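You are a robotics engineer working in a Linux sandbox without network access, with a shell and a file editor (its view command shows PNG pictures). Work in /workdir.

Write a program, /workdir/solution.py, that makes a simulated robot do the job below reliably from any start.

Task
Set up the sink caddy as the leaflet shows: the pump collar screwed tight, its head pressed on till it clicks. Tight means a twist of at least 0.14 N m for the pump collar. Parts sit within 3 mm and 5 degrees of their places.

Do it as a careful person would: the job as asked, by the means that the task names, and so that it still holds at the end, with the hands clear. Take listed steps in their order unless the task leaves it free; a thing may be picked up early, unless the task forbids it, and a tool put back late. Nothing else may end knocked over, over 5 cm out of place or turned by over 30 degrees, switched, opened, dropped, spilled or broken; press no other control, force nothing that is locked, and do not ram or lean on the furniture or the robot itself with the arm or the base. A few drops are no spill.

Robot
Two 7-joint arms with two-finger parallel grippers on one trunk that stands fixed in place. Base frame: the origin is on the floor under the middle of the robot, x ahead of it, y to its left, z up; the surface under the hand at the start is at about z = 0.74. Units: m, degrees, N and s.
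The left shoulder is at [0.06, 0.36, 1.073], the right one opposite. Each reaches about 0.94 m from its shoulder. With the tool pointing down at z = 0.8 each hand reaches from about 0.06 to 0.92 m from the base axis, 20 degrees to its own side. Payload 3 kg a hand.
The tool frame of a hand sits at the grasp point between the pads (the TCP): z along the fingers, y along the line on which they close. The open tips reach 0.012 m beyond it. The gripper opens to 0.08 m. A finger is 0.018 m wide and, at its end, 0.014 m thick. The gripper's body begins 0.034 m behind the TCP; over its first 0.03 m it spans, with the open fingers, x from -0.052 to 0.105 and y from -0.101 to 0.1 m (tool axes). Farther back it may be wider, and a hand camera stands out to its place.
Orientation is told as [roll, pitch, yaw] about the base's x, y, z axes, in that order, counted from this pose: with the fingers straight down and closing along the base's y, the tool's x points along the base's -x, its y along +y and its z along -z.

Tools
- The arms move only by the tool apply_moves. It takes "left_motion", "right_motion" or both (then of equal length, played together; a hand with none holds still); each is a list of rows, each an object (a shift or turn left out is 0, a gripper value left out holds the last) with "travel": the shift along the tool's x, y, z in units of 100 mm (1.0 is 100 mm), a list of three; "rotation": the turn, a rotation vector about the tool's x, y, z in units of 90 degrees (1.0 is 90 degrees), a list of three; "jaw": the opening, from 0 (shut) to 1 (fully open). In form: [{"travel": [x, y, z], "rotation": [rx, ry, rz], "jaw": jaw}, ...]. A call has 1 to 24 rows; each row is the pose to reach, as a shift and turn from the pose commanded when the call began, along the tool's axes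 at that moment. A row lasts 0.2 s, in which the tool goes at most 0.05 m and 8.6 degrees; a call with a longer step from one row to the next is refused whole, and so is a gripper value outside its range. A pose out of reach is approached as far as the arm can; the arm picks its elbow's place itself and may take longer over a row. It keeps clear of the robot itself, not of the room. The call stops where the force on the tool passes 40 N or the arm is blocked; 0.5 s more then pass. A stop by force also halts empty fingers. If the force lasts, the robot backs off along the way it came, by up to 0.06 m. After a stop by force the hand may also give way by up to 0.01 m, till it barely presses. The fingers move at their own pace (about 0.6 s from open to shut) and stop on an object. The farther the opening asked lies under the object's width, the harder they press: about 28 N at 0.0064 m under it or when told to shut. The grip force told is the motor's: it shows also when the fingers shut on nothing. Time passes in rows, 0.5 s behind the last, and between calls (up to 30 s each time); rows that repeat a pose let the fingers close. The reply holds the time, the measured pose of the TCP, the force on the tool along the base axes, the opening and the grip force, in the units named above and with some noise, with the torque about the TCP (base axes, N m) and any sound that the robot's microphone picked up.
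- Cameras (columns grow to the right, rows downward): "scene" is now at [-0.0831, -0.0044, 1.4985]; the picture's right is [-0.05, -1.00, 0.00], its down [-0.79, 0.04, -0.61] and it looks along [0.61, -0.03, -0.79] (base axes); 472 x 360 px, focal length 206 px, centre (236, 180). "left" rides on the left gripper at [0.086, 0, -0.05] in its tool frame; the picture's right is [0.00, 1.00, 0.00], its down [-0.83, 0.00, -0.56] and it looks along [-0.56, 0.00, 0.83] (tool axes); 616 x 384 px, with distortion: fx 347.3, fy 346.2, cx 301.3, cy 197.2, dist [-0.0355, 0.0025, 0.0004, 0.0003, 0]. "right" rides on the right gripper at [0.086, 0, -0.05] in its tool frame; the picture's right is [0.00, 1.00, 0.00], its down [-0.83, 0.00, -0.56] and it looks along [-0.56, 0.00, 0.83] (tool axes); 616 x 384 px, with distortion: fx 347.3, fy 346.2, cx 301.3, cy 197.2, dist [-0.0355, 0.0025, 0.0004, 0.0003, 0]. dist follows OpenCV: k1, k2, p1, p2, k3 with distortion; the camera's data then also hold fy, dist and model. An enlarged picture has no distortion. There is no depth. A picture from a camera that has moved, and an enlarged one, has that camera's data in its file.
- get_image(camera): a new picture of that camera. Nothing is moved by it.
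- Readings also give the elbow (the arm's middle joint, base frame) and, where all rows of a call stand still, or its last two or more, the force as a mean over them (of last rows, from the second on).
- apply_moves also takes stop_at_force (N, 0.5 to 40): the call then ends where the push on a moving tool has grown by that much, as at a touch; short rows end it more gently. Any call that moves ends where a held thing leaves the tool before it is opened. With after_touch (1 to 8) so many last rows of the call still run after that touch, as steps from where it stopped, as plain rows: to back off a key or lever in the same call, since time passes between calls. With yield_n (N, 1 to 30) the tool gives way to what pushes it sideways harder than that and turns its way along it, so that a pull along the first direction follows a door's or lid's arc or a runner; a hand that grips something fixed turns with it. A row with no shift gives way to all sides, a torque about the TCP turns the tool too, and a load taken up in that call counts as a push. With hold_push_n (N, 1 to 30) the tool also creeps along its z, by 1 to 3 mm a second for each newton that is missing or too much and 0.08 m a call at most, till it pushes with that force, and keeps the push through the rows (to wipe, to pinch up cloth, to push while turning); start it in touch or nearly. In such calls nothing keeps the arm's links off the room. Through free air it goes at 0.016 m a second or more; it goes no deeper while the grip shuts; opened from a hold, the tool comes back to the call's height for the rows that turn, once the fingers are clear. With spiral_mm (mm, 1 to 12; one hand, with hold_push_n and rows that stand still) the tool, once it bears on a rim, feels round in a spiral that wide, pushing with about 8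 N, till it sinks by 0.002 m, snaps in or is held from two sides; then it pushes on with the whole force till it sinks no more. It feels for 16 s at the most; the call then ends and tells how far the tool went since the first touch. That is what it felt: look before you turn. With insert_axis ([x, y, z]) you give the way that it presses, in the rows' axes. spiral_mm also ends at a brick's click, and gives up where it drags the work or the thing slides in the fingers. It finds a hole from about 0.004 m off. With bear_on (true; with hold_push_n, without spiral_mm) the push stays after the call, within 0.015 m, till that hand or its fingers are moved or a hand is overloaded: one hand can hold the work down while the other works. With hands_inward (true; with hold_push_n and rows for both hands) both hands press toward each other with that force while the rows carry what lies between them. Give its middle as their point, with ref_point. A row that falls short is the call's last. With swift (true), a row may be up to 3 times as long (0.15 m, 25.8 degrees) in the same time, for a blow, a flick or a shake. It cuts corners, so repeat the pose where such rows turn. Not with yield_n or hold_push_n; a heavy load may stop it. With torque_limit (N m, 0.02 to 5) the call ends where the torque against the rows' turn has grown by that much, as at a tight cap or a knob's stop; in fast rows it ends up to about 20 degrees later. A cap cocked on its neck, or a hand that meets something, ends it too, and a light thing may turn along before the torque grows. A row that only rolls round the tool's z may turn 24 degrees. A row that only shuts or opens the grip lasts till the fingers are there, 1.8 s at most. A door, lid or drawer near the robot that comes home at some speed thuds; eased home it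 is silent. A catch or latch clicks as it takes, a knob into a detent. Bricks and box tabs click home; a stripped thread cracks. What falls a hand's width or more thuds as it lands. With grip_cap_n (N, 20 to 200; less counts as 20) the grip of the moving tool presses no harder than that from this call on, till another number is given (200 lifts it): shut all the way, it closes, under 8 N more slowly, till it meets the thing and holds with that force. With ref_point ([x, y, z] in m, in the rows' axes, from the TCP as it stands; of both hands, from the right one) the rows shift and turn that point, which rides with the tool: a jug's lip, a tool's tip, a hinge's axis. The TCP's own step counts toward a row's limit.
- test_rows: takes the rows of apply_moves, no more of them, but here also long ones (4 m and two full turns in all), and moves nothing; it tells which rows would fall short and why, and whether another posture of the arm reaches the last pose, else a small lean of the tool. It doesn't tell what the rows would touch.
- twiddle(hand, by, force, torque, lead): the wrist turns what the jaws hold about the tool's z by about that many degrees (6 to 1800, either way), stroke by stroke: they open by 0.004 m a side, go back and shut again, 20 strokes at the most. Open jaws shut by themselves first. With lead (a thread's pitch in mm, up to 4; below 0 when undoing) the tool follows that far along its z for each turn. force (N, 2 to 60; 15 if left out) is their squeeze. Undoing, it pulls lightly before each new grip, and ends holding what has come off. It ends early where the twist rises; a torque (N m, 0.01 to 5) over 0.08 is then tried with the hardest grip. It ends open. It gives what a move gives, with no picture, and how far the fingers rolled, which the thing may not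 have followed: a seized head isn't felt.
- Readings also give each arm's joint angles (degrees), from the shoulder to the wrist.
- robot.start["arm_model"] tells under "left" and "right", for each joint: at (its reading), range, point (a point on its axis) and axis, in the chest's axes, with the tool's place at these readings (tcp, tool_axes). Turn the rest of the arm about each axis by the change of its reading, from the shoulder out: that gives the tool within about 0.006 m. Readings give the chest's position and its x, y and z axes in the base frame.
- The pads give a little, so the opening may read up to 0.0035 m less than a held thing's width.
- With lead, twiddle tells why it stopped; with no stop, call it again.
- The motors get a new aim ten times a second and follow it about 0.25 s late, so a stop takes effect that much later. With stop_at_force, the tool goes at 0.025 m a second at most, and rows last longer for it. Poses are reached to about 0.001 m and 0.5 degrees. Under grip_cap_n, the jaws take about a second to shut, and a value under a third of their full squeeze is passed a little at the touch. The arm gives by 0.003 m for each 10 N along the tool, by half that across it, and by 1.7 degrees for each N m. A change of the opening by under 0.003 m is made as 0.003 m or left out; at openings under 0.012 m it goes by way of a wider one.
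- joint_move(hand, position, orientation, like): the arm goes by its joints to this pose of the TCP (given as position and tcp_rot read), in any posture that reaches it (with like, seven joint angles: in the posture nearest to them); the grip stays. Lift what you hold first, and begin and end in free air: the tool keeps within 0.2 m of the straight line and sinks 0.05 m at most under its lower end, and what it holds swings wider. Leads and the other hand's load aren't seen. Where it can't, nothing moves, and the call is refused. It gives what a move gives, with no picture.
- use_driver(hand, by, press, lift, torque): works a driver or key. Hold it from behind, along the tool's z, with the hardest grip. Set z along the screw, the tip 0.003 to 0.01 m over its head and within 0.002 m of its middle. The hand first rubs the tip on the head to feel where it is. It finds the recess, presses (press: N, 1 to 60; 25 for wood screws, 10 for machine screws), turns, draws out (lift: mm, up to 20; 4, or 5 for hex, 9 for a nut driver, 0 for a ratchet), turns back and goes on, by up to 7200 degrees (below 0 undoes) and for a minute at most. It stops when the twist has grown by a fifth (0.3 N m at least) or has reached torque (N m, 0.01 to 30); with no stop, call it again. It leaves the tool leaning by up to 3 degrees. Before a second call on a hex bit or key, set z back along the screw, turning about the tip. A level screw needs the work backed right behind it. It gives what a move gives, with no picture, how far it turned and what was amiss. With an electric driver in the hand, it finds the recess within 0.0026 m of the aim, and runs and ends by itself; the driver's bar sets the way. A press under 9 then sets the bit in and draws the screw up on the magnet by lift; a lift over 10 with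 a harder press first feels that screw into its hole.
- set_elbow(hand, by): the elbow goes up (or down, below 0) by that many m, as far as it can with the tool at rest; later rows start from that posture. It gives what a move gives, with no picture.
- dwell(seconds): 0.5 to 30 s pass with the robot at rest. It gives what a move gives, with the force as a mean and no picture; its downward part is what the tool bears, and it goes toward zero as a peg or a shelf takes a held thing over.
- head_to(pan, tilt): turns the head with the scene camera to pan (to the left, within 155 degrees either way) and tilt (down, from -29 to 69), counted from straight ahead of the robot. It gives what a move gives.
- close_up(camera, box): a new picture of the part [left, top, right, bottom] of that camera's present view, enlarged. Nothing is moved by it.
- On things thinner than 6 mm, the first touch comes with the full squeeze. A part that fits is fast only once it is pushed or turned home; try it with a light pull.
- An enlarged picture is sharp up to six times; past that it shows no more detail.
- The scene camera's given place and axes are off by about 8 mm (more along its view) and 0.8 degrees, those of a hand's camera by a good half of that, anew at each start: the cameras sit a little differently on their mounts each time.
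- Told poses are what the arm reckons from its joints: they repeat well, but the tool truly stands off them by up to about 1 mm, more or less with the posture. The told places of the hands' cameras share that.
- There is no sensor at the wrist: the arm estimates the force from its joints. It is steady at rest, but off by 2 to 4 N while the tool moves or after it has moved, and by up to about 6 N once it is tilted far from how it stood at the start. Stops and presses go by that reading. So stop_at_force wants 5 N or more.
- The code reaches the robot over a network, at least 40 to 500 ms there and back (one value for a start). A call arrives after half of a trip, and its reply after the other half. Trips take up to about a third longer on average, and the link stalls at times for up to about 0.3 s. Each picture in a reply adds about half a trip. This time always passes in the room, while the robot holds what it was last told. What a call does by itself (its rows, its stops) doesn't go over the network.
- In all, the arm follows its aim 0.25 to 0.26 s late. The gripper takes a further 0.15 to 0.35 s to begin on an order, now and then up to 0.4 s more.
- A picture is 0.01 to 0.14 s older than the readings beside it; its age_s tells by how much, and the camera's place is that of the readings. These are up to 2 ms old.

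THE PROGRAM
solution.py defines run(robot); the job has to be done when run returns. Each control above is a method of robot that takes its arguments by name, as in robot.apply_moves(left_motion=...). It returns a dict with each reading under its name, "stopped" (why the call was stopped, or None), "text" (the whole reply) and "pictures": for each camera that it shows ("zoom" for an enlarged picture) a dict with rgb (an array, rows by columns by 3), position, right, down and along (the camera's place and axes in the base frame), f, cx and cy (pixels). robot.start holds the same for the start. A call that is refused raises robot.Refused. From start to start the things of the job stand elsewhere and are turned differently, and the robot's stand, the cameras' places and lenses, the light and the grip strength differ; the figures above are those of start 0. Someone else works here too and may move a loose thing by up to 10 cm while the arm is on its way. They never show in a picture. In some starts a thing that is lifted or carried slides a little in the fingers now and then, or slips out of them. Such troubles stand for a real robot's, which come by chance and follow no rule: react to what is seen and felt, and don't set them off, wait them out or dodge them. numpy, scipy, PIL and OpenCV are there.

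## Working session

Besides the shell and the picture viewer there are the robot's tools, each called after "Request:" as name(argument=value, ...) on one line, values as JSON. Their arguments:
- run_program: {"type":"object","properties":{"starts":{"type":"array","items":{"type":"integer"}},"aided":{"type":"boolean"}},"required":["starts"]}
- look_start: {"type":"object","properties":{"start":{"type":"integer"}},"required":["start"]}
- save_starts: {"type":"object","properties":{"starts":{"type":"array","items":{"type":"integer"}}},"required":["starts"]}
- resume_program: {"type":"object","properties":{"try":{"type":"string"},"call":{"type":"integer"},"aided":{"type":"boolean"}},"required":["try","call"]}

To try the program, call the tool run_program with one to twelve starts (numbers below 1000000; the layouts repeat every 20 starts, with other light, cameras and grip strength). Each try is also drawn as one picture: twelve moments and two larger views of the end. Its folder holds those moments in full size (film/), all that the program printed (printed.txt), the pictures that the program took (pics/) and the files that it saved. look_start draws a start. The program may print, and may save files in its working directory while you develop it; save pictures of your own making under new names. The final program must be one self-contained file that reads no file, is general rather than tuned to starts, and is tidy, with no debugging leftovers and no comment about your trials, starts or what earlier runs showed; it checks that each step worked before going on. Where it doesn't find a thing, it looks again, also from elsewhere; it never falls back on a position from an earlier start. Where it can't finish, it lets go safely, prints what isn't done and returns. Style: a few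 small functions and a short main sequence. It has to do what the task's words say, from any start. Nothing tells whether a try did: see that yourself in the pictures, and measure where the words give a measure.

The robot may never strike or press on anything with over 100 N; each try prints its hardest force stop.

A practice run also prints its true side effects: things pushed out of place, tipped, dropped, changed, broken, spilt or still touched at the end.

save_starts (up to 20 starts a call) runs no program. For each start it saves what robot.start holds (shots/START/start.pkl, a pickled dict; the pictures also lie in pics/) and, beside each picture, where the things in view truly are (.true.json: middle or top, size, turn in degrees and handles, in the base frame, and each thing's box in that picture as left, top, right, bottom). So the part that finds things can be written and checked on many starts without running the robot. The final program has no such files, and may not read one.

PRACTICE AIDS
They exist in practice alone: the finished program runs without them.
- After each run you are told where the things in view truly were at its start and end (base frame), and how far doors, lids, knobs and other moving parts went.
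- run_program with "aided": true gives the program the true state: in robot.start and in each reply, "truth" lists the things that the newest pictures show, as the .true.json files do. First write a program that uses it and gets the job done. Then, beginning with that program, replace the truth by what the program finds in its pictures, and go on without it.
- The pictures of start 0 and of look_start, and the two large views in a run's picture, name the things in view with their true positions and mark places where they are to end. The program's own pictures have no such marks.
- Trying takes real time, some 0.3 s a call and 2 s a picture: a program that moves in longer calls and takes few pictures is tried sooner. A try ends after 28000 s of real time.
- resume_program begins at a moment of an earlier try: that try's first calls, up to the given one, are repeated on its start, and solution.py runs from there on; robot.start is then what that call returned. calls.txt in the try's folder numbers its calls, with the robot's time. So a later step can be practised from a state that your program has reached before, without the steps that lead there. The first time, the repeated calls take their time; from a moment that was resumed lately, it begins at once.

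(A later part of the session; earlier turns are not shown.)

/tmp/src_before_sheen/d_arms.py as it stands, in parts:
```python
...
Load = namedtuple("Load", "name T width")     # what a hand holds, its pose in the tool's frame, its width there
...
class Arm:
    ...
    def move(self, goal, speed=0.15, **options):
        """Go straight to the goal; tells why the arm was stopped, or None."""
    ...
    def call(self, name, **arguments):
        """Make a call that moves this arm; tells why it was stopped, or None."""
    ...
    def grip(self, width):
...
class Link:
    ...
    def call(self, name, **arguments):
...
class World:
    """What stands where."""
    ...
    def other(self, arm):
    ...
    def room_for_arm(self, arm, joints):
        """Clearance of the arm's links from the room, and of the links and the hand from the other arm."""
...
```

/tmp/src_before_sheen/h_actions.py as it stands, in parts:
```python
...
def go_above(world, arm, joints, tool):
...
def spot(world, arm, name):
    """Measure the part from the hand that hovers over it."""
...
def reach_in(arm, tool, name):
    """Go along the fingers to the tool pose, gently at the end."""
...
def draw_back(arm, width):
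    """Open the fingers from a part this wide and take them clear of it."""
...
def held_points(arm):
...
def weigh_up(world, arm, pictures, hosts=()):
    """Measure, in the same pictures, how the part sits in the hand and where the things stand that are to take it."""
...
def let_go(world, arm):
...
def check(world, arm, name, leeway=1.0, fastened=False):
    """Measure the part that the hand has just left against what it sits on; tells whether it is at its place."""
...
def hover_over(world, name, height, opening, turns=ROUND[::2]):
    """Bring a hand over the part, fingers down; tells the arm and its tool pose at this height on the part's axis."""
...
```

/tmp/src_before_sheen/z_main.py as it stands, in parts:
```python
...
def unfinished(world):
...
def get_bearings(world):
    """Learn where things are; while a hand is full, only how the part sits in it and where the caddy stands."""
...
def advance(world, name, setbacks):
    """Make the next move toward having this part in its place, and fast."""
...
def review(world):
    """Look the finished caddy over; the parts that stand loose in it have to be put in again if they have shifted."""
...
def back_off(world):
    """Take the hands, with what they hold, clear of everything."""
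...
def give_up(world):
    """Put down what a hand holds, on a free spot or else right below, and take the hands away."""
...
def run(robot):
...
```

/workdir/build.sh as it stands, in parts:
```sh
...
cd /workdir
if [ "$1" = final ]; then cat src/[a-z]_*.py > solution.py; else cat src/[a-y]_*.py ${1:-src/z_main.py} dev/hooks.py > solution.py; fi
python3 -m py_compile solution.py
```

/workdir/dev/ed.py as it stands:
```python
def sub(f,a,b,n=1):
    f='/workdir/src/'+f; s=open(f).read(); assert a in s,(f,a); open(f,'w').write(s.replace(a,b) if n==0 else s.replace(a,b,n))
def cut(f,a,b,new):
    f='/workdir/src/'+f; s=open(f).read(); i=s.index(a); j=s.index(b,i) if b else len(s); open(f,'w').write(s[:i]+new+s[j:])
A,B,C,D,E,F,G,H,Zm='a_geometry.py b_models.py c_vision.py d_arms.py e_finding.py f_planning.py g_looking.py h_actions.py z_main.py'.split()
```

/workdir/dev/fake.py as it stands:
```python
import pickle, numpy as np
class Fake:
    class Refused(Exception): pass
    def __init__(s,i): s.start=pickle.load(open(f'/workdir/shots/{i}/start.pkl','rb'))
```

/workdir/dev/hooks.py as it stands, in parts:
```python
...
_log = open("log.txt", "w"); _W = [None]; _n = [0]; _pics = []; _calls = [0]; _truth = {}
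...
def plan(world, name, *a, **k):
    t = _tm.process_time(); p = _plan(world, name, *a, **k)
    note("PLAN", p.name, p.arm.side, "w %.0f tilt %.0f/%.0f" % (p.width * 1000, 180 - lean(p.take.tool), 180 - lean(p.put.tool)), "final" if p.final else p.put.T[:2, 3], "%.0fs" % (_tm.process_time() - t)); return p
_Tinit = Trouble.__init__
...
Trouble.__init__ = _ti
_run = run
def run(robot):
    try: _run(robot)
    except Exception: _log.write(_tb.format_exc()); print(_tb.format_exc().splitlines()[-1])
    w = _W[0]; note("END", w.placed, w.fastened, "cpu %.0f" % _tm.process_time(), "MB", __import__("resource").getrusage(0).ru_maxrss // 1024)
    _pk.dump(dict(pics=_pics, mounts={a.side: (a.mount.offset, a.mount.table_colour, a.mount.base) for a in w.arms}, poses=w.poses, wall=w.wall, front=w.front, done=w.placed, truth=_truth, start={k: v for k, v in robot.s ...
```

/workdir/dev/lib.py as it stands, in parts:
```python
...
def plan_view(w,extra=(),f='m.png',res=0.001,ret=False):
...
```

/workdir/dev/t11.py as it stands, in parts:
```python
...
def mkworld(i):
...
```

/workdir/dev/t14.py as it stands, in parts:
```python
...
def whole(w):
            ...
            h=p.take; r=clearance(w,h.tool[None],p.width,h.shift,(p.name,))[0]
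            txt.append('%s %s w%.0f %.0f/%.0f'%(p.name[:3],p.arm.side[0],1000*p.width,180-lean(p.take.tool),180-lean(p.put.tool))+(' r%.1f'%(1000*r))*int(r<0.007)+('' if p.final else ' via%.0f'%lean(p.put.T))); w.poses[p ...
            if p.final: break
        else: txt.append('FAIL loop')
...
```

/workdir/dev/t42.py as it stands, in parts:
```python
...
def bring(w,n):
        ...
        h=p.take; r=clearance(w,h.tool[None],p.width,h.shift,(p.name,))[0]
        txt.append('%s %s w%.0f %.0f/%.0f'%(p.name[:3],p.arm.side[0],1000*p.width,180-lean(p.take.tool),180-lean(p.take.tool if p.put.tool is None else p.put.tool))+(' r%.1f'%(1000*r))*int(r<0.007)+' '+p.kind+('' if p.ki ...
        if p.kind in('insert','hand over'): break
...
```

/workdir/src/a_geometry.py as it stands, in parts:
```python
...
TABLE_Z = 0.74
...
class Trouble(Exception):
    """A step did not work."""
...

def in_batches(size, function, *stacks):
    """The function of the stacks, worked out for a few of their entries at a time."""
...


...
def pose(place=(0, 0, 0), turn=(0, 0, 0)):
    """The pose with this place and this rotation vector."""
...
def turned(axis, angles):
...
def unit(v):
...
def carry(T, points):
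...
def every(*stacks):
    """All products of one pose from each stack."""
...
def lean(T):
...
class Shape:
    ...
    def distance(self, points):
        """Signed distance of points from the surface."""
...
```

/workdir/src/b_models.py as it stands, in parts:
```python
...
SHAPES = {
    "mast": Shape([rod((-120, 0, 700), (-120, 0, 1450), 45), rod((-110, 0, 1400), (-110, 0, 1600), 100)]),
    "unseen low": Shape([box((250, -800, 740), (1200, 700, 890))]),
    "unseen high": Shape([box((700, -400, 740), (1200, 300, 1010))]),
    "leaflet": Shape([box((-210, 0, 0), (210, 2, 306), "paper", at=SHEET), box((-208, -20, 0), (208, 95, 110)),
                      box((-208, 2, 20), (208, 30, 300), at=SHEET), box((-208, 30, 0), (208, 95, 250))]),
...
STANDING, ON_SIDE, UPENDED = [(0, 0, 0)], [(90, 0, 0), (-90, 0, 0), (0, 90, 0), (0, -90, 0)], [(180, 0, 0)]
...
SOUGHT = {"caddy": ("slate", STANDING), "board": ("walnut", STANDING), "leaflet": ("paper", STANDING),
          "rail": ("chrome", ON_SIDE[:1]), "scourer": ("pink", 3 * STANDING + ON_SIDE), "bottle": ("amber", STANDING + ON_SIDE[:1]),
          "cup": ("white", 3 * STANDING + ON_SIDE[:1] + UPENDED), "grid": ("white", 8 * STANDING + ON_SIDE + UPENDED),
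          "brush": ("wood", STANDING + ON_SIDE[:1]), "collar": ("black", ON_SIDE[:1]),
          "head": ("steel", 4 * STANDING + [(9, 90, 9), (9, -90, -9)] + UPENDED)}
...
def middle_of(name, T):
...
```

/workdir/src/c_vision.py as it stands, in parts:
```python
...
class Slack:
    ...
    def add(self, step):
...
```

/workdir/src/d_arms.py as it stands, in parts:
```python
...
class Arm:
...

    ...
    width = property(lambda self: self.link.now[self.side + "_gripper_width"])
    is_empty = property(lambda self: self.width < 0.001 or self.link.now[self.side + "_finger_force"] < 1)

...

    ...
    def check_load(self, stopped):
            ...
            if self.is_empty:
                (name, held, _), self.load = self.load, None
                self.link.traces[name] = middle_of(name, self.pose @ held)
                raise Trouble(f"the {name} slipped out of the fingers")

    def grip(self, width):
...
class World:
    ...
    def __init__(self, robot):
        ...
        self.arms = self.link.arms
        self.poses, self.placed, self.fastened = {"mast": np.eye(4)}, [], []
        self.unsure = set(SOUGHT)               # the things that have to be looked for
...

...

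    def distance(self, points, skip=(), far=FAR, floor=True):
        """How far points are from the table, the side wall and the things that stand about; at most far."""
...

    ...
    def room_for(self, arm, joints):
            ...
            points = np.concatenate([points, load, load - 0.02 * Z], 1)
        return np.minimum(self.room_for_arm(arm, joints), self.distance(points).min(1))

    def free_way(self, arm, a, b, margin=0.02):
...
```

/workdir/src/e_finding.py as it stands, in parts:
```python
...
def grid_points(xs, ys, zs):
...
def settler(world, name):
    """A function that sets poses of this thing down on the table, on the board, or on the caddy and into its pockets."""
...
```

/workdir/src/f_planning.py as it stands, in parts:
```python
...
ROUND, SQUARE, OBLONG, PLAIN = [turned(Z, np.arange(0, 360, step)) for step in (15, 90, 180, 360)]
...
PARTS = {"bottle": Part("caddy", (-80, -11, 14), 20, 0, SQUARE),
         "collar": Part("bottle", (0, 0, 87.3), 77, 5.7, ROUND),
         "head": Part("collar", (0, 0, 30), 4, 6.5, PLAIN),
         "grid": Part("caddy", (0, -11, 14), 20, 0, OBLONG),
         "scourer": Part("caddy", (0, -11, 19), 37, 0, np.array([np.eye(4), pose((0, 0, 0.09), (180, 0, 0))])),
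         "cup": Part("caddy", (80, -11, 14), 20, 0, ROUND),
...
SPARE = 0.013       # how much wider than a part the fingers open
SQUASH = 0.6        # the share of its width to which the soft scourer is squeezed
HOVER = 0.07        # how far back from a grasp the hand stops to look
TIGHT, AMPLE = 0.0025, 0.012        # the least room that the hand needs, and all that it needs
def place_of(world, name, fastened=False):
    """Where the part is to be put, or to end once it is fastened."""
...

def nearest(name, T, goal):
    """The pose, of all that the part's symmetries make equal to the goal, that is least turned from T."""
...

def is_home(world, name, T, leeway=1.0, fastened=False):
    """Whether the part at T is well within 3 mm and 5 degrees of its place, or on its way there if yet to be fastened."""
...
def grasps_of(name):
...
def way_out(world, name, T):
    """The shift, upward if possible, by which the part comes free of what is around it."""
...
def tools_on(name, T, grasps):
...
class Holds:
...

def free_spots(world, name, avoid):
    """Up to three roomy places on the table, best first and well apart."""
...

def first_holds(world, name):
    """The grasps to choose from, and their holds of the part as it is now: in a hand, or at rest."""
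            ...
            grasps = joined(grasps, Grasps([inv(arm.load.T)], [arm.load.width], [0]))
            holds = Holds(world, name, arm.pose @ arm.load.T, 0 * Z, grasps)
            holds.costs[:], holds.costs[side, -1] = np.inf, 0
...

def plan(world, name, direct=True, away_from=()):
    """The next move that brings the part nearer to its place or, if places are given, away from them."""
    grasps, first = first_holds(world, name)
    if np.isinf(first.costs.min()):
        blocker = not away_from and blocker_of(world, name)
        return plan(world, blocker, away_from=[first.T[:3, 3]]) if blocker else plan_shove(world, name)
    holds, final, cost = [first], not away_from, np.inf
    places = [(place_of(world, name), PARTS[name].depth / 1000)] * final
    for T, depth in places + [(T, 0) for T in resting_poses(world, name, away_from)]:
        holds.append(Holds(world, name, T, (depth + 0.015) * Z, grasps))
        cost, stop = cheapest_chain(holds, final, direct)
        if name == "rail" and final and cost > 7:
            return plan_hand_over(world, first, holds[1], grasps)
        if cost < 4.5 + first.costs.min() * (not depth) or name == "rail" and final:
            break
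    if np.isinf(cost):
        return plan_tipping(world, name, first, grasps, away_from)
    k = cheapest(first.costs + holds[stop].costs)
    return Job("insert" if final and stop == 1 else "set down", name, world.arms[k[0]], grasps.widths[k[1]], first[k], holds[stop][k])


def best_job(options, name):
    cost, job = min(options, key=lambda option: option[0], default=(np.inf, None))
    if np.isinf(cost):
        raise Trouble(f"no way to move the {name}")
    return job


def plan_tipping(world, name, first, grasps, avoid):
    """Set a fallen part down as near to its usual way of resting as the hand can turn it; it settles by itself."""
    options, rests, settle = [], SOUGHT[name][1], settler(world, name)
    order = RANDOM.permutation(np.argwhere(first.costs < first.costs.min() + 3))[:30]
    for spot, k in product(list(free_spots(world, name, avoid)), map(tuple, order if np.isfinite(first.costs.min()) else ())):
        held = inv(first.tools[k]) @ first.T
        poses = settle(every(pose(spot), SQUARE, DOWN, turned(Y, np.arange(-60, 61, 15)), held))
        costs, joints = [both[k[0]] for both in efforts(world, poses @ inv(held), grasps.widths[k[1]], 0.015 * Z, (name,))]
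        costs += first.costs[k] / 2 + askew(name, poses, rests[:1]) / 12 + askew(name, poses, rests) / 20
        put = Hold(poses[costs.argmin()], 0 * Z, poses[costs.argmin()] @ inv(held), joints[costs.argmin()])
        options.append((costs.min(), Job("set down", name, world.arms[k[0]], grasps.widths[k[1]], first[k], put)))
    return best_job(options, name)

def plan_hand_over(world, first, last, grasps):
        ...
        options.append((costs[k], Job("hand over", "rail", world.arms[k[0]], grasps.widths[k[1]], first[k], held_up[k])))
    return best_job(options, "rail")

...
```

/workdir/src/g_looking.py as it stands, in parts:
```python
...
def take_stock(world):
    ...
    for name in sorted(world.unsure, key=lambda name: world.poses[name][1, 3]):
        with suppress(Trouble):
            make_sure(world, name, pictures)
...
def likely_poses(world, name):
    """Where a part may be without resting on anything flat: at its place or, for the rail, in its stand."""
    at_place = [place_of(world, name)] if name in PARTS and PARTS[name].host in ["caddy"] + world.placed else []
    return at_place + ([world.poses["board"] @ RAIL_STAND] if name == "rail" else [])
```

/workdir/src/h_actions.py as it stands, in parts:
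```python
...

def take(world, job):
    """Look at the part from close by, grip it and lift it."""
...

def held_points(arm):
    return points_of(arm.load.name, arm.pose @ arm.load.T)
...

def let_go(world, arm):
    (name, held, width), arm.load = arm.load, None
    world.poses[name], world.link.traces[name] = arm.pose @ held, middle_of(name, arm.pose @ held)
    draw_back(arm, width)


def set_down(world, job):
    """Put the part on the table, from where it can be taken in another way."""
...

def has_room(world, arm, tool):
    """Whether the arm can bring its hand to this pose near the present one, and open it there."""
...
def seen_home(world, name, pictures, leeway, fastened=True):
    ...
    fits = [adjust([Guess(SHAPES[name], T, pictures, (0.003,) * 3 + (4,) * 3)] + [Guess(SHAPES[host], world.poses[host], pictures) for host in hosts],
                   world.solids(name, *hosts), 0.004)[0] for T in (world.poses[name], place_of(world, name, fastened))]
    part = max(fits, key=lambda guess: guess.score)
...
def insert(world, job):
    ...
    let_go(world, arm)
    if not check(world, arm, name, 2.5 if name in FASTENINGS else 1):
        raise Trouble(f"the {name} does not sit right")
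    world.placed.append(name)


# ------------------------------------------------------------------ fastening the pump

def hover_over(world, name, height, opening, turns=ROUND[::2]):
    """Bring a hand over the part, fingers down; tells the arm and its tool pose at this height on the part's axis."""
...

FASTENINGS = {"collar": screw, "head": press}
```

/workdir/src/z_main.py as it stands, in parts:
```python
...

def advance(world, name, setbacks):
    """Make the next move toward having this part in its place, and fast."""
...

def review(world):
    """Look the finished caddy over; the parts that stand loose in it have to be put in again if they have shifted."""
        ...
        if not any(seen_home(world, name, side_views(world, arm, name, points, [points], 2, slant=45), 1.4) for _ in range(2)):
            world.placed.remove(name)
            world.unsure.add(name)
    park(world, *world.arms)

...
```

```bash
cd /workdir/dev && cat > p10.py <<'EOF'
from ed import *
# planning: fall back to a shove
cut(F,'def plan(world, name, direct=True','def plan_tipping','''def plan(world, name, direct=True, away_from=()):
    """The next move that brings the part nearer to its place or, if places are given, away from them."""
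    grasps, first = first_holds(world, name)
    job = None
    if np.isfinite(first.costs.min()):
        job = plan_transfer(world, name, first, grasps, direct, away_from)
    elif not away_from and name in world.poses:
        blocker = blocker_of(world, name)
        job = blocker and plan(world, blocker, away_from=[first.T[:3, 3]])
    job = job or name in world.poses and plan_shove(world, name)
    if not job:
        raise Trouble(f"no way to move the {name}")
    return job


def plan_transfer(world, name, first, grasps, direct, avoid):
    """Take the part to its place or, if no hold suits both ends, to where it can be taken in a better way."""
    holds, final, cost = [first], not avoid, np.inf
    places = [(place_of(world, name), PARTS[name].depth / 1000)] * final
    for T, depth in places + [(T, 0) for T in resting_poses(world, name, avoid)]:
        holds.append(Holds(world, name, T, (depth + 0.015) * Z, grasps))
        cost, stop = cheapest_chain(holds, final, direct or name == "rail")
        if name == "rail" and final and cost > 7:
            return plan_hand_over(world, first, holds[1], grasps)
        if cost < 4.5 + first.costs.min() * (not depth) or name == "rail" and final:
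            break
    if np.isinf(cost):
        return plan_tipping(world, name, first, grasps, avoid)
    k = cheapest(first.costs + holds[stop].costs)
    return Job("insert" if final and stop == 1 else "set down", name, world.arms[k[0]], grasps.widths[k[1]], first[k], holds[stop][k])


def best_job(options):
    return min([option for option in options if np.isfinite(option[0])], key=lambda option: option[0], default=(0, None))[1]


''')
sub(F,'return best_job(options, name)','return best_job(options)',0)
sub(F,'return best_job(options, "rail")','return best_job(options)')
sub(F,'map(tuple, order if np.isfinite(first.costs.min()) else ())','map(tuple, order)')
sub(F,'''def nearest(name, T, goal):''','''def seatings(world, name, fastened=False):
    """The poses that the part may have in its place: the rail has play in its holes."""
    return list(every(place_of(world, name, fastened), turned(X, np.array((0, -2.2, 2.2) if name == "rail" else (0,)))))


def nearest(name, T, goal):''')
sub(G,'at_place = [place_of(world, name)] if','at_place = seatings(world, name) if')
sub(H,'for T in (world.poses[name], place_of(world, name, fastened))]','for T in [world.poses[name]] + seatings(world, name, fastened)]')

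# the other hand's load is in the way, too
sub(D,'''        return np.minimum(self.room_for_arm(arm, joints), self.distance(points).min(1))
''','''        room, other = np.minimum(self.room_for_arm(arm, joints), self.distance(points).min(1)), self.other(arm)
        if other.load:
            room = np.minimum(room, SHAPES[other.load.name].distance(carry(inv(other.held), points)).min(1))
        return room
''')
sub(D,'''    is_empty = property(''','''    held = property(lambda self: self.pose @ self.load.T)
    is_empty = property(''')
sub(D,'''                (name, held, _), self.load = self.load, None
                self.link.traces[name] = middle_of(name, self.pose @ held)
                raise Trouble(f"the {name} slipped out of the fingers")
''','''                raise Trouble(f"the {self.unload().name} slipped out of the fingers")

    def unload(self):
        """Count the hand as empty from now on; tells what it held."""
        load, self.link.traces[self.load.name] = self.load, middle_of(self.load.name, self.held)
        self.load = None
        return load
''')
for f in (F,H): sub(f,'arm.pose @ arm.load.T','arm.held',0)

cut(H,'def take(world, job):','def held_points','''def approach(world, job, opening):
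    """Look at the part from close by and bring the fingers to it."""
    arm, name, hold = job.arm, job.name, job.take
    arm.grip(opening)
    go_above(world, arm, hold.joints, hold.tool @ pose(-HOVER * Z))
    world.poses[name] = spot(world, arm, name)
    reach_in(arm, world.poses[name] @ inv(hold.T) @ hold.tool, name)


def take(world, job):
    """Grip the part, from where it rests or from the other hand, and lift it."""
    arm, name, giver, soft = job.arm, job.name, world.other(job.arm), job.name == "scourer"
    approach(world, job, job.width + SPARE)
    arm.grip(job.width * SQUASH * soft)
    world.link.call("dwell", seconds=1)
    if arm.is_empty or not soft and abs(arm.width - job.width) > 0.005:
        draw_back(arm, max(job.width, arm.width))
        raise Trouble(f"the fingers did not get the {name}")
    arm.load = Load(name, inv(arm.pose) @ world.poses.pop(name), job.width)
    if giver.load:
        draw_back(giver, giver.unload().width)
    if arm.move(pose(job.take.shift) @ arm.aim, 0.08):
        raise Trouble(f"the {name} did not come along")
    weigh_up(world, arm, look(world, arm, held_points(arm)))


''')
cut(H,'def let_go(world, arm):','def set_down','''def let_go(world, arm):
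    world.poses[arm.load.name] = arm.held
    draw_back(arm, arm.unload().width)


''')
sub(H,'def has_room(world, arm, tool):','''def hand_over(world, job):
    """Hold the part up, and take it with the other hand in a way that suits its place."""
    giver, taker, name, grasps = job.arm, world.other(job.arm), job.name, grasps_of(job.name)
    go_above(world, giver, job.put.joints, job.put.tool)
    points = held_points(giver)
    weigh_up(world, giver, look(world, giver, points) + side_views(world, taker, name, points, [points], 2))
    here, there = Holds(world, name, giver.held, 0.02 * Z, grasps), Holds(world, name, place_of(world, name), 0.035 * Z, grasps)
    costs = np.where([[arm is taker] for arm in world.arms], here.costs + there.costs, np.inf)
    if np.isinf(costs.min()):
        raise Trouble(f"the other hand cannot take the {name}")
    k, world.poses[name] = cheapest(costs), giver.held
    try:
        take(world, Job("insert", name, taker, grasps.widths[k[1]], here[k], there[k]))
    finally:
        world.poses.pop(name, None)


def shove(world, job):
    """Slide the part along with the shut fingers."""
    arm, shift = job.arm, job.take.shift
    approach(world, job, 0)
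    arm.move(pose(shift) @ arm.aim, 0.02, stop_at_force=12)
    arm.move(pose(-0.01 * unit(shift)) @ arm.aim, 0.03)
    arm.move(arm.aim @ pose(-HOVER * Z), 0.08)
    world.poses[job.name] = job.put.T
    make_sure(world, job.name)


def has_room(world, arm, tool):''')
sub(H,'''    world.placed.append(name)

''','''    world.placed.append(name)


MOVES = {"insert": insert, "set down": set_down, "hand over": hand_over, "shove": shove}

''')
sub(H,'# ------------------------------------------------------------------ fastening the pump','# ------------------------------------------------------------------ fastening')
sub(H,'FASTENINGS = {"collar": screw, "head": press}','''def straighten(world):
    """If the rail leans in its holes, stand it up by closing the fingers where its bar belongs."""
    for _ in range(3):
        shift = (carry(place_of(world, "rail"), 0.136 * Z) - carry(world.poses["rail"], 0.136 * Z))[0] * (X + Y)
        if lean(world.poses["rail"]) > 1.2:
            arm, tool = hover_over(world, "rail", 0.136, 0.018 + SPARE, SQUARE[1::2])
            reach_in(arm, pose(shift) @ tool, "rail")
            arm.grip(0)
            draw_back(arm, 0.018)
            check(world, arm, "rail")
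    if not is_home(world, "rail", world.poses["rail"], 1.4):
        raise Trouble("the rail does not stand right")


FASTENINGS = {"collar": screw, "head": press, "rail": straighten}''')

sub(D,'self.poses, self.placed, self.fastened = {"mast": np.eye(4)}, [], []','self.poses, self.placed, self.fastened = {"mast": np.eye(4)}, [], set()')
cut(Zm,'def advance(','def review','''def advance(world, name, direct):
    """Make the next move toward having this part in its place, and fast; if not direct, by way of a new hold."""
    if name in world.placed:
        FASTENINGS[name](world)
        world.fastened.add(name)
    else:
        job = plan(world, name, direct)
        world.unsure.add(job.name)
        if job.kind != "shove" and not job.arm.load:
            take(world, job)
        MOVES[job.kind](world, job)
        world.unsure.discard(job.name)
    park(world, *sorted(world.arms, key=lambda arm: -arm.pose[2, 3]))


''')
sub(Zm,'''            world.placed.remove(name)
''','''            world.placed.remove(name)
            world.fastened.discard(name)
''')
cut(Zm,'def run(robot):',None,'''def run(robot):
    world, setbacks, in_a_row, informed = World(robot), Counter(), 0, False
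    for _ in range(80):
        if not unfinished(world) or max(setbacks.values(), default=0) > 7:
            break
        name = unfinished(world)[0]
        try:
            if not informed:
                get_bearings(world)
            advance(world, name, direct=in_a_row % 3 < 2)
            if not unfinished(world):
                review(world)
            in_a_row, informed = 0, not world.unsure
        except MISHAPS as trouble:
            print(trouble)
            setbacks[name], in_a_row, informed = setbacks[name] + 1, in_a_row + 1, False
            back_off(world)
    if unfinished(world):
        give_up(world)
''')
sub(Zm,'with suppress(Trouble):','with suppress(*MISHAPS):',0)
sub(A,'def in_batches(','''MISHAPS = (Trouble, ArithmeticError, LookupError, ValueError, cv2.error)     # the others may come of a bad picture


def in_batches(''')
EOF
python3 p10.py && cd .. && grep -n "arm.pose @ held\|load.T" src/*.py
```

```text
src/d_arms.py:51:    held = property(lambda self: self.pose @ self.load.T)
src/d_arms.py:224:            load = carry(tools @ arm.load.T, SHAPES[arm.load.name].surface(0.008))
src/d_arms.py:254:        places = middle_of(arm.load.name, tools @ arm.load.T) if arm.load else tools[:, :3, 3]
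src/f_planning.py:199:            grasps = joined(grasps, Grasps([inv(arm.load.T)], [arm.load.width], [0]))
src/h_actions.py:72:    shape, poses = held_shape(arm), arm.pose @ pose(np.outer(x, X) + np.outer(z, Z), np.outer(angle, Y)) @ arm.load.T
src/h_actions.py:102:    return nearest(arm.load.name, arm.held, goal) @ inv(arm.load.T)
```

```bash
cd /workdir/dev && cat > p11.py <<'EOF'
from ed import *
sub(Zm,'''            world.placed.remove(name)
            world.fastened.discard(name)
            world.unsure.add(name)
''','''            raise world.astray(name)
''')
sub(H,'''        raise Trouble("the rail does not stand right")''','''        raise world.astray("rail")''')
sub(D,'''    def distance(self, points, skip=()''','''    def astray(self, name):
        """Note that a part has to be put in again, and tell the trouble."""
        self.placed.remove(name)
        self.fastened.discard(name)
        self.unsure.add(name)
        return Trouble(f"the {name} does not sit right")

    def distance(self, points, skip=()''')
sub(H,'''    if not check(world, arm, name, 2.5 if name in FASTENINGS else 1):
        raise Trouble(f"the {name} does not sit right")
''','''    if not check(world, arm, name, 2.5 if name in FASTENINGS else 1):
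        raise Trouble(f"the {name} did not stay in its place")
''')
s=open('hooks.py').read()
s=s.replace('''"w %.0f tilt %.0f/%.0f" % (p.width * 1000, 180 - lean(p.take.tool), 180 - lean(p.put.tool)), "final" if p.final else p.put.T[:2, 3],''','''"w %.0f tilt %.0f/%.0f" % (p.width * 1000, 180 - lean(p.take.tool), 180 - lean(p.take.tool if p.put.tool is None else p.put.tool)), p.kind, "" if p.kind == "insert" else p.put.T[:2, 3],''')
s=s.replace('''_run = run
''','''def _traced(f):
    def g(*a, **k):
        try: return f(*a, **k)
        except Trouble: raise
        except Exception: _log.write(_tb.format_exc()); raise
    return g
advance, get_bearings, review, set_down = map(_traced, (advance, get_bearings, review, set_down))
_run = run
''')
open('hooks.py','w').write(s)
s=open('t14.py').read()
s=s.replace("180-lean(p.put.tool))","180-lean(p.take.tool if p.put.tool is None else p.put.tool))").replace("('' if p.final else ' via%.0f'%lean(p.put.T))","('' if p.kind=='insert' else ' %s%.0f'%(p.kind,lean(p.put.T)))").replace("if p.final:","if p.kind=='insert':")
open('t14.py','w').write(s)
EOF
python3 p11.py && export OPENBLAS_NUM_THREADS=1 && (timeout 560 python3 t14.py "range(0,20,2)" > o1.txt 2>&1 & timeout 560 python3 t14.py "range(1,20,2)" > o2.txt 2>&1; wait; cat o1.txt o2.txt | cut -c1-260)
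```

```text
0 bot r w50 1/0|col r w14 15/0 set down90|col r w33 45/45|hea r w25 1/30|gri r w3 0/0|sco r w30 1/0 set down0|sco r w68 15/15|cup r w54 0/0|bru l w30 29/30|rai l w8 1/0 51s 171MB
2 bot r w50 0/0|col l w33 30/60|hea l w25 1/0|gri r w3 1/0|sco r w30 0/0 set down0|sco r w68 0/0|cup r w54 0/0|bru r w30 0/0|rai l w8 15/15 28s 173MB
4 bot r w50 1/60 set down30|bot r w50 0/30|col r w33 15/90|hea l w25 29/30|gri l w3 16/0|sco r w30 0/0 set down0|sco r w68 0/0|cup r w54 0/0|bru r w30 0/0|rai l w8 15/15 53s 181MB
6 bot l w50 0/0|col l w14 44/45|hea l w25 16/15|gri l w3 1/0|sco l w30 0/0 set down0|sco r w68 15/15|cup r w54 0/0|bru l w30 15/15|rai l w8 1/0 29s 181MB
8 bot r w50 0/0|col l w33 43/45 r6.1|hea r w25 15/15|gri r w3 18/15 set down0|gri l w3 0/0|sco r w30 0/0 set down0|sco r w68 15/15|cup r w54 30/30 set down0|cup r w54 0/0|bru l w30 30/30|rai r w8 0/0 37s 182MB
10 bot r w50 15/60 set down15|bot r w50 15/30|col l w18 15/0 set down90|col r w33 45/45|hea l w25 2/0|gri r w3 1/0|sco l w30 0/0 set down0|sco r w68 15/15|cup l w54 0/0|bru r w30 15/15|rai l w8 0/0 73s 182MB
12 bot l w50 0/0|col r w6 2/0 set down90|col r w33 45/45|hea r w25 2/0|gri r w3 0/0|sco r w30 1/0 set down0|sco r w68 0/0|cup r w54 2/0|bru l w30 16/15|rai l w8 15/15 36s 186MB
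14 bot r w50 16/15|col r w33 28/60|hea r w25 14/15|gri l w3 0/0|sco r w30 0/0 set down0|sco r w68 0/0|cup r w54 0/0|bru l w30 0/0|rai l w8 0/0 19s 188MB
16 bot r w50 14/0|col r w33 15/90|hea r w25 2/0|gri l w3 15/15 set down0|gri l w3 0/0|sco r w30 15/15 set down0|sco r w68 15/15|cup r w54 0/0|bru r w30 1/0|rai l w8 1/0 24s 188MB
18 bot r w50 0/0|col r w33 20/75|hea l w25 15/15|gri r w3 25/0|sco r w30 0/0 set down0|sco r w68 0/0|cup r w54 14/0|bru l w0 20/20 r4.8 shove0|FAIL no way to move the brush|rai r w8 15/15 62s 188MB
1 bot l w50 16/0|col r w33 15/0 set down90|col r w33 45/45|hea r w25 2/0|gri l w38 0/0 set down0|gri r w3 0/0|sco r w30 30/30 set down0|sco r w68 0/0|cup r w54 0/0|bru r w30 0/0|rai r w8 30/30 57s 173MB
3 bot l w50 0/0|col r w6 17/15 r6.3 set down90|col r w33 45/45|hea r w25 1/0|gri l w3 0/0 r3.0|sco r w30 15/15 set down0|sco r w68 0/0|cup r w54 0/0|bru r w30 45/45|rai l w8 0/0 43s 174MB
5 bot r w50 0/0|col l w18 30/45 set down90|col r w33 30/60|hea l w25 13/15|gri r w3 0/0|sco r w30 0/0 set down0|sco r w68 0/0|cup r w54 0/0|bru r w30 44/45|rai l w8 15/15 57s 177MB
7 bot l w50 1/0|col l w18 0/0 r4.0 set down90|col r w33 45/45|hea r w25 2/0|gri r w3 9/0|sco r w30 0/0 set down0|sco r w68 15/15|cup r w54 15/0|bru r w30 0/0|rai l w8 0/0 48s 181MB
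9 bot l w50 0/0|col l w33 15/90|hea l w25 3/0|gri l w3 26/0|sco l w30 15/15 set down0|sco r w68 0/0|cup r w54 21/0|bru r w30 15/15|rai l w8 15/15 31s 181MB
11 bot r w50 1/0|col r w6 5/0 set down90|col r w33 45/45|hea r w25 1/0|gri l w3 0/0|sco r w30 1/0 set down0|sco r w68 15/15|cup r w54 0/0|bru l w30 14/15|rai r w8 15/15 47s 181MB
13 bot r w50 45/45|col r w33 46/45|hea l w25 3/0 r5.3 set down0|hea r w25 0/0|gri r w3 15/15 set down0|gri r w3 0/0|sco r w30 15/15 set down0|sco r w68 0/0|cup l w54 15/15 set down0|cup r w54 0/0|bru r w30 1/0|rai l w8 15/15 32s 181MB
15 bot l w50 0/0|col l w33 1/90|hea l w25 28/30|gri l w38 15/15 set down0|gri r w3 0/0|sco r w30 0/0 set down0|sco r w68 0/0|cup r w54 0/0|bru l w30 0/0|rai l w8 0/0 20s 186MB
17 bot r w50 1/0|col r w33 15/90|hea l w25 16/15|gri l w38 24/15 set down0|gri r w3 0/0|sco r w30 0/0 set down0|sco r w68 0/0|cup r w54 0/0|bru r w30 30/30|rai l w8 15/15 29s 189MB
19 bot l w50 1/0|col r w33 29/60|hea r w25 3/0|gri l w3 1/0|sco r w30 30/30 set down0|sco r w68 0/0|cup r w54 0/0|bru l w42 1/60 set down30|bru l w30 7/30 set down0|bru l w30 15/15|rai l w8 15/15 53s 191MB
```

```bash
cd /workdir/dev && cat t11.py; cat > t51.py <<'EOF'
from t11 import *
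w=mkworld(18)
for n in list(PARTS)[:6]: w.poses[n]=place_of(w,n,True); w.placed.append(n)
print(w.wall,w.front,{n:middle_of(n,T).round(3) for n,T in w.poses.items() if n in('brush','rail','board','caddy')})
g,h=first_holds(w,'brush'); print(h.costs.min(),np.isfinite(h.costs).sum(1))
T=w.poses['brush']; gr=grasps_of('brush'); tools=tools_on('brush',T,gr); room=clearance(w,tools,gr.widths,way_out(w,'brush',T),('brush',),-0.01); print(way_out(w,'brush',T),np.sort(room.ravel())[::-1][:20],(room>TIGHT).sum())
plan_view(w,f='/workdir/m.png',res=0.0015)
EOF
OPENBLAS_NUM_THREADS=1 python3 t51.py
```

```text
from ref import *
from fake import Fake
def mkworld(i):
    R=refs(i); w=World(Fake(i)); w.poses.update(R); w.wall=R['board'][1,3]+(0.395 if i in(1,14,17) else 0.412); w.front=R['board'][0,3]-0.2
    for a,p in zip(w.arms,[(0.3,0.38,1.18),(0.3,-0.5,1.15)]):
        q,c=w.postures(a,pose(p)@DOWN); w.link.now[a.side+'_joint angles']=q[0]
    return w
if __name__=='__main__':
  for i in eval(sys.argv[1]):
    w=mkworld(i); txt=[]; t=time.time()
    for n in PARTS:
        T=w.poses.pop(n); G=place_of(w,n)
        a=holding_costs(w,n,T,way_out(w,n,T)); b=holding_costs(w,n,G,Z*(PARTS[n][2]+15)/1000,wanted=np.isfinite(a[0]).any((0,1)))
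        tr=Transfer(w,n,a,b); w.poses[n]=G
        txt.append('%s %s%.1f %.0f/%.0f'%(n[:3],tr.arm.side[0],tr.cost,180-lean(tr.take),180-lean(tr.put)) if np.isfinite(tr.cost) else '%s --(%.1f)'%(n[:3].upper(),a[0].min()))
    print(i,'|'.join(txt),'%.0fs'%(time.time()-t),flush=True)
0.561860558105617 0.384952868020562 {'caddy': array([ 0.62 , -0.23 ,  0.757]), 'board': array([0.585, 0.15 , 0.789]), 'rail': array([0.656, 0.229, 0.822]), 'brush': array([0.72 , 0.304, 0.778])}
0.42426209278978194 [10  0]
[0.    0.    0.075] [0.012 0.012 0.012 0.012 0.012 0.012 0.012 0.012 0.012 0.012 0.012 0.012 0.012 0.012 0.012 0.012 0.012 0.012 0.012 0.012] 162
```

View /workdir/m.png

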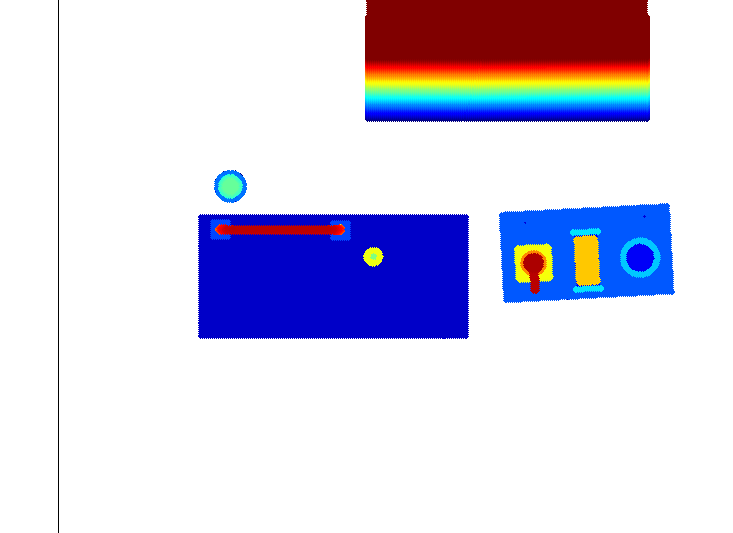

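```bash
cd /workdir/dev && cat >> t51.py <<'EOF'
k=np.flatnonzero(np.isfinite(h.costs[0])); print(h.costs[0,k].round(1),(180-lean(h.tools[0,k])).round(),g.widths[k])
for T in [place_of(w,'brush')]+list(resting_poses(w,'brush',[])):
    b=Holds(w,'brush',T,0.015*Z,g); print(T[:3,3].round(3),b.costs[0,k].round(1))
p=plan(w,'brush'); print(p.kind,p.arm.side)
EOF
OPENBLAS_NUM_THREADS=1 python3 t51.py | tail -8
```

```text
0.42426209278978194 [10  0]
[0.    0.    0.075] [0.012 0.012 0.012 0.012 0.012 0.012 0.012 0.012 0.012 0.012 0.012 0.012 0.012 0.012 0.012 0.012 0.012 0.012 0.012 0.012] 162
[1.1 1.1 2.1 0.4 0.5 0.7 0.7 0.5 0.4 2.1] [ 0.  0. 15. 15. 30. 30. 30. 30. 15. 15.] [0.03 0.03 0.03 0.03 0.03 0.03 0.03 0.03 0.03 0.03]
[ 0.613 -0.31   0.759] [inf inf inf inf inf inf inf inf inf inf]
[ 0.485 -0.45   0.74 ] [inf inf inf inf inf inf inf inf inf inf]
[ 0.625 -0.51   0.74 ] [inf inf inf inf inf inf inf inf inf inf]
[ 0.745 -0.41   0.74 ] [inf inf inf inf inf inf inf inf inf inf]
shove left
```

```bash
cd /workdir/dev && cat > p12.py <<'EOF'
from ed import *
cut(F,'def free_spots(','def first_holds','''def free_spots(world, name, side, avoid):
    """A few roomy places on the table, well apart: within reach of the arm with this number, of both, or of the other."""
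    spots = grid_points((world.front + 0.1, 0.75, 0.02), (-0.55, world.wall - 0.14, 0.02), [TABLE_Z + 0.01]).reshape(-1, 3)
    low = world.distance(spots, (name,), 0.15, floor=False)
    high = np.min([world.distance(spots + z * Z, (name, "board", "caddy"), 0.16, floor=False) for z in (0.03, 0.1)], 0)
    worth = high + np.minimum(low, 0.08) + 0.1 * (1 - norm(spots[:, :2] - (0.45, -0.1), axis=1))
    worth[low < SHAPES[name].radius + 0.01] = 0
    for place in avoid:
        worth[norm(spots[:, :2] - place[:2], axis=1) < 0.2] = 0
    reach = np.array([norm((spots - arm.pivots[0])[:, :2], axis=1) < 0.74 for arm in world.arms])
    for within in (reach[side], reach.all(0), reach[side], reach[1 - side]):
        if (worth * within).max() > 0:
            spot = spots[(worth * within).argmax()]
            worth[norm(spots - spot, axis=1) < 0.12] = 0
            yield spot


def resting_poses(world, name, side, avoid):
    """Poses in which the part could be set down for a while."""
    rest = SOUGHT[name][1][0]
    yaws = PLAIN if PARTS[name].turns is ROUND and rest in STANDING else SQUARE
    for spot in free_spots(world, name, side, avoid):
        yield from settler(world, name)(every(pose(spot), yaws, pose(turn=rest), pose(-SHAPES[name].middle)))


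''')
sub(F,'resting_poses(world, name, avoid)]','resting_poses(world, name, cheapest(first.costs)[0], avoid)]')
sub(F,'list(free_spots(world, name, avoid))','list(free_spots(world, name, cheapest(first.costs)[0], avoid))')
EOF
python3 p12.py && export OPENBLAS_NUM_THREADS=1 && (timeout 560 python3 t14.py "range(0,20,2)" > o1.txt 2>&1 & timeout 560 python3 t14.py "range(1,20,2)" > o2.txt 2>&1; wait; cat o1.txt o2.txt | sed 's/set down/sd/g' | cut -c1-260)
```

```text
0 bot r w50 1/0|col r w14 15/0 sd90|col r w33 45/45|hea r w25 1/30|gri r w3 0/0|sco l w30 1/0 sd0|sco l w68 0/0|cup r w54 0/0|bru l w30 29/30|rai l w8 1/0 50s 172MB
2 bot r w50 0/0|col l w33 30/60|hea l w25 1/0|gri r w3 1/0|sco r w30 0/0 sd0|sco r w68 0/0|cup r w54 0/0|bru r w30 0/0|rai l w8 15/15 33s 174MB
4 bot r w50 1/60 sd30|bot r w50 0/30|col r w33 15/90|hea l w25 29/30|gri l w3 16/0|sco r w30 0/0 sd0|sco r w68 0/0|cup r w54 0/0|bru r w30 0/0|rai l w8 15/15 54s 177MB
6 bot l w50 0/0|col l w14 44/45|hea l w25 16/15|gri l w3 1/0|sco l w30 15/15 r6.2 sd0|sco r w30 30/30|cup r w54 0/0|bru l w30 15/15|rai l w8 1/0 38s 181MB
8 bot r w50 0/0|col l w33 43/45 r6.1|hea r w25 15/15|gri r w3 18/15 sd0|gri l w3 0/0|sco l w30 0/0 sd0|sco l w68 0/0|cup r w54 30/30 sd0|cup r w54 0/0|bru l w30 30/30|rai r w8 0/0 49s 183MB
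10 bot r w50 15/60 sd15|bot r w50 15/30|col l w18 15/0 sd90|col r w33 45/45|hea l w25 2/0|gri r w3 1/0|sco l w30 0/0 sd0|sco r w68 15/15|cup l w54 0/0|bru r w30 15/15|rai l w8 0/0 104s 183MB
12 bot l w50 0/0|col r w6 2/0 sd90|col r w33 45/45|hea r w25 2/0|gri r w3 0/0|sco r w30 1/0 sd0|sco r w68 0/0|cup r w54 2/0|bru l w30 16/15|rai l w8 15/15 66s 185MB
14 bot r w50 16/15|col r w33 28/60|hea r w25 14/15|gri l w3 0/0|sco l w30 15/15 sd0|sco l w68 30/30|cup r w54 0/0|bru l w30 0/0|rai l w8 0/0 35s 186MB
16 bot r w50 14/0|col r w33 15/90|hea r w25 2/0|gri l w3 15/15 sd0|gri l w3 0/0|sco l w30 0/0 sd0|sco l w68 0/0|cup r w54 0/0|bru r w30 1/0|rai l w8 1/0 37s 186MB
18 bot r w50 0/0|col r w33 20/75|hea l w25 15/15|gri r w3 25/0|sco r w30 0/0 sd0|sco r w68 0/0|cup r w54 14/0|bru l w30 15/15 sd0|bru r w30 0/0|rai r w8 15/15 41s 186MB
1 bot l w50 16/0|col r w33 15/0 sd90|col r w33 45/45|hea r w25 2/0|gri l w38 0/0 sd0|gri r w3 0/0|sco r w30 30/30 sd0|sco r w68 0/0|cup r w54 0/0|bru r w30 0/0|rai r w8 30/30 54s 172MB
3 bot l w50 0/0|col r w6 17/15 r6.3 sd90|col r w33 45/45|hea r w25 1/0|gri l w3 0/0 r3.0|sco r w30 15/15 sd0|sco r w68 0/0|cup r w54 0/0|bru r w30 45/45|rai l w8 0/0 53s 175MB
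5 bot r w50 0/0|col l w18 30/45 sd90|col r w33 30/60|hea l w25 13/15|gri r w3 0/0|sco l w30 0/0 sd0|sco l w68 0/0|cup r w54 0/0|bru r w30 44/45|rai l w8 15/15 70s 177MB
7 bot l w50 1/0|col l w18 0/0 r4.0 sd90|col r w33 45/45|hea r w25 2/0|gri r w3 9/0|sco r w30 0/0 sd0|sco r w68 15/15|cup r w54 15/0|bru r w30 0/0|rai l w8 0/0 54s 182MB
9 bot l w50 0/0|col l w33 15/90|hea l w25 3/0|gri l w3 26/0|sco l w30 15/15 sd0|sco r w68 0/0|cup r w54 21/0|bru r w30 15/15|rai l w8 15/15 34s 182MB
11 bot r w50 1/0|col r w6 5/0 sd90|col r w33 45/45|hea r w25 1/0|gri l w3 0/0|sco r w30 15/15 r6.6 sd0|sco r w30 30/30|cup r w54 0/0|bru l w30 14/15|rai r w8 15/15 49s 182MB
13 bot r w50 45/45|col r w33 46/45|hea l w25 3/0 r5.3 sd0|hea r w25 0/0|gri r w3 15/15 sd0|gri r w3 0/0|sco r w30 30/30 sd0|sco r w30 30/30|cup l w54 0/0 sd0|cup r w54 0/0|bru r w30 1/0|rai l w8 15/15 47s 183MB
15 bot l w50 0/0|col l w33 1/90|hea l w25 28/30|gri l w38 1/0 sd0|gri l w3 0/0|sco l w30 0/0 sd0|sco l w68 0/0|cup r w54 0/0|bru l w30 0/0|rai l w8 0/0 34s 198MB
17 bot r w50 1/0|col r w33 15/90|hea l w25 16/15|gri l w3 26/30 r2.6 sd0|gri r w3 0/0|sco r w30 0/0 sd0|sco r w68 0/0|cup r w54 0/0|bru r w30 30/30|rai l w8 15/15 45s 198MB
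19 bot l w50 1/0|col r w33 29/60|hea r w25 3/0|gri l w3 1/0|sco l w30 0/0 sd0|sco l w68 0/0|cup r w54 0/0|bru l w42 1/60 sd30|bru l w30 7/30 sd0|bru l w30 15/15|rai l w8 15/15 56s 198MB
```

```bash
cd /workdir/dev && cat > p13.py <<'EOF'
from ed import *
sub(F,'''def free_spots(world, name, side, avoid):
    """A few roomy places on the table, well apart: within reach of the arm with this number, of both, or of the other."""''','''def free_spots(world, name, holds, avoid):
    """A few roomy places on the table, well apart, that an arm with a good hold reaches; one of them is for both arms."""''')
sub(F,'''    for within in (reach[side], reach.all(0), reach[side], reach[1 - side]):
''','''    worth -= np.where(reach, 0.02 * (holds.costs.min(1, keepdims=True) - holds.costs.min()), 1).min(0).clip(0, 1)
    for within in (True, reach.all(0), True, True):
''')
sub(F,'def resting_poses(world, name, side, avoid):','def resting_poses(world, name, holds, avoid):')
sub(F,'free_spots(world, name, side, avoid):','free_spots(world, name, holds, avoid):')
sub(F,'cheapest(first.costs)[0], avoid','first, avoid',0)
EOF
python3 p13.py && export OPENBLAS_NUM_THREADS=1 && (timeout 560 python3 t14.py "range(0,20,2)" > o1.txt 2>&1 & timeout 560 python3 t14.py "range(1,20,2)" > o2.txt 2>&1; wait; cat o1.txt o2.txt | sed 's/set down/sd/g' | cut -c1-260)
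```

```text
0 bot r w50 1/0|col r w14 15/0 sd90|col r w33 45/45|hea r w25 1/30|gri r w3 0/0|sco r w30 1/0 sd0|sco r w68 15/15|cup r w54 0/0|bru l w30 29/30|rai l w8 1/0 54s 174MB
2 bot r w50 0/0|col l w33 30/60|hea l w25 1/0|gri r w3 1/0|sco r w30 0/0 sd0|sco r w68 0/0|cup r w54 0/0|bru r w30 0/0|rai l w8 15/15 35s 179MB
4 bot r w50 1/60 sd30|bot r w50 0/30|col r w33 15/90|hea l w25 29/30|gri l w3 16/0|sco r w30 0/0 sd0|sco r w68 0/0|cup r w54 0/0|bru r w30 0/0|rai l w8 15/15 66s 179MB
6 bot l w50 0/0|col l w14 44/45|hea l w25 16/15|gri l w3 1/0|sco l w30 0/0 sd0|sco r w68 15/15|cup r w54 0/0|bru l w30 15/15|rai l w8 1/0 43s 183MB
8 bot r w50 0/0|col l w33 43/45 r6.1|hea r w25 15/15|gri r w3 18/15 sd0|gri l w3 0/0|sco r w30 0/0 sd0|sco r w68 15/15|cup r w54 30/30 sd0|cup r w54 0/0|bru l w30 30/30|rai r w8 0/0 48s 183MB
10 bot r w50 15/60 sd15|bot r w50 15/30|col l w18 15/0 sd90|col r w33 45/45|hea l w25 2/0|gri r w3 1/0|sco l w30 0/0 sd0|sco r w68 15/15|cup l w54 0/0|bru r w30 15/15|rai l w8 0/0 85s 183MB
12 bot l w50 0/0|col r w6 2/0 sd90|col r w33 45/45|hea r w25 2/0|gri r w3 0/0|sco r w30 1/0 sd0|sco r w68 0/0|cup r w54 2/0|bru l w30 16/15|rai l w8 15/15 60s 185MB
14 bot r w50 16/15|col r w33 28/60|hea r w25 14/15|gri l w3 0/0|sco r w30 0/0 sd0|sco r w68 0/0|cup r w54 0/0|bru l w30 0/0|rai l w8 0/0 38s 186MB
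16 bot r w50 14/0|col r w33 15/90|hea r w25 2/0|gri l w3 15/15 sd0|gri l w3 0/0|sco r w30 15/15 sd0|sco r w68 15/15|cup r w54 0/0|bru r w30 1/0|rai l w8 1/0 40s 186MB
18 bot r w50 0/0|col r w33 20/75|hea l w25 15/15|gri r w3 25/0|sco r w30 0/0 sd0|sco r w68 0/0|cup r w54 14/0|bru l w30 15/15 sd0|bru r w30 0/0|rai r w8 15/15 43s 186MB
1 bot l w50 16/0|col r w33 15/0 sd90|col r w33 45/45|hea r w25 2/0|gri l w38 0/0 sd0|gri r w3 0/0|sco r w30 30/30 sd0|sco r w68 0/0|cup r w54 0/0|bru r w30 0/0|rai r w8 30/30 57s 178MB
3 bot l w50 0/0|col r w6 17/15 r6.3 sd90|col r w33 45/45|hea r w25 1/0|gri l w3 0/0 r3.0|sco r w30 15/15 sd0|sco r w68 0/0|cup r w54 0/0|bru r w30 45/45|rai l w8 0/0 51s 178MB
5 bot r w50 0/0|col l w18 15/0 sd90|col l w33 15/75|hea l w25 13/15|gri r w3 0/0|sco r w30 0/0 sd0|sco r w68 0/0|cup r w54 0/0|bru r w30 44/45|rai l w8 15/15 57s 188MB
7 bot l w50 1/0|col l w18 0/0 r4.0 sd90|col r w33 45/45|hea r w25 2/0|gri r w3 9/0|sco r w30 0/0 sd0|sco r w68 15/15|cup r w54 15/0|bru r w30 0/0|rai l w8 0/0 62s 193MB
9 bot l w50 0/0|col l w33 15/90|hea l w25 3/0|gri l w3 26/0|sco l w0 20/20 r5.8 shove0|sco l w0 20/20 r4.7 shove0|sco l w0 20/20 r1.2 shove0|FAIL no way to move the scourer|cup r w54 21/0|bru r w30 15/15|rai l w8 15/15 62s 193MB
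11 bot r w50 1/0|col r w6 5/0 sd90|col r w33 45/45|hea r w25 1/0|gri l w3 0/0|sco r w30 1/0 sd0|sco r w68 15/15|cup r w54 0/0|bru l w30 14/15|rai r w8 15/15 57s 193MB
13 bot r w50 45/45|col r w33 46/45|hea l w25 3/0 r5.3 sd0|hea r w25 0/0|gri r w3 15/15 sd0|gri r w3 0/0|sco r w30 15/15 sd0|sco r w68 0/0|cup l w54 0/0 sd0|cup r w54 0/0|bru r w30 1/0|rai l w8 15/15 52s 193MB
15 bot l w50 0/0|col l w33 1/90|hea l w25 28/30|gri l w38 1/0 sd0|gri l w3 0/0|sco r w30 0/0 sd0|sco r w68 0/0|cup r w54 0/0|bru l w30 0/0|rai l w8 0/0 39s 193MB
17 bot r w50 1/0|col r w33 15/90|hea l w25 16/15|gri l w38 24/15 sd0|gri l w3 0/0|sco r w30 0/0 sd0|sco r w68 0/0|cup r w54 0/0|bru r w30 30/30|rai l w8 15/15 40s 193MB
19 bot l w50 1/0|col r w33 29/60|hea r w25 3/0|gri l w3 1/0|sco r w30 30/30 sd0|sco r w68 0/0|cup r w54 0/0|bru l w42 1/60 sd30|bru l w30 7/30 sd0|bru l w30 15/15|rai l w8 15/15 47s 193MB
```

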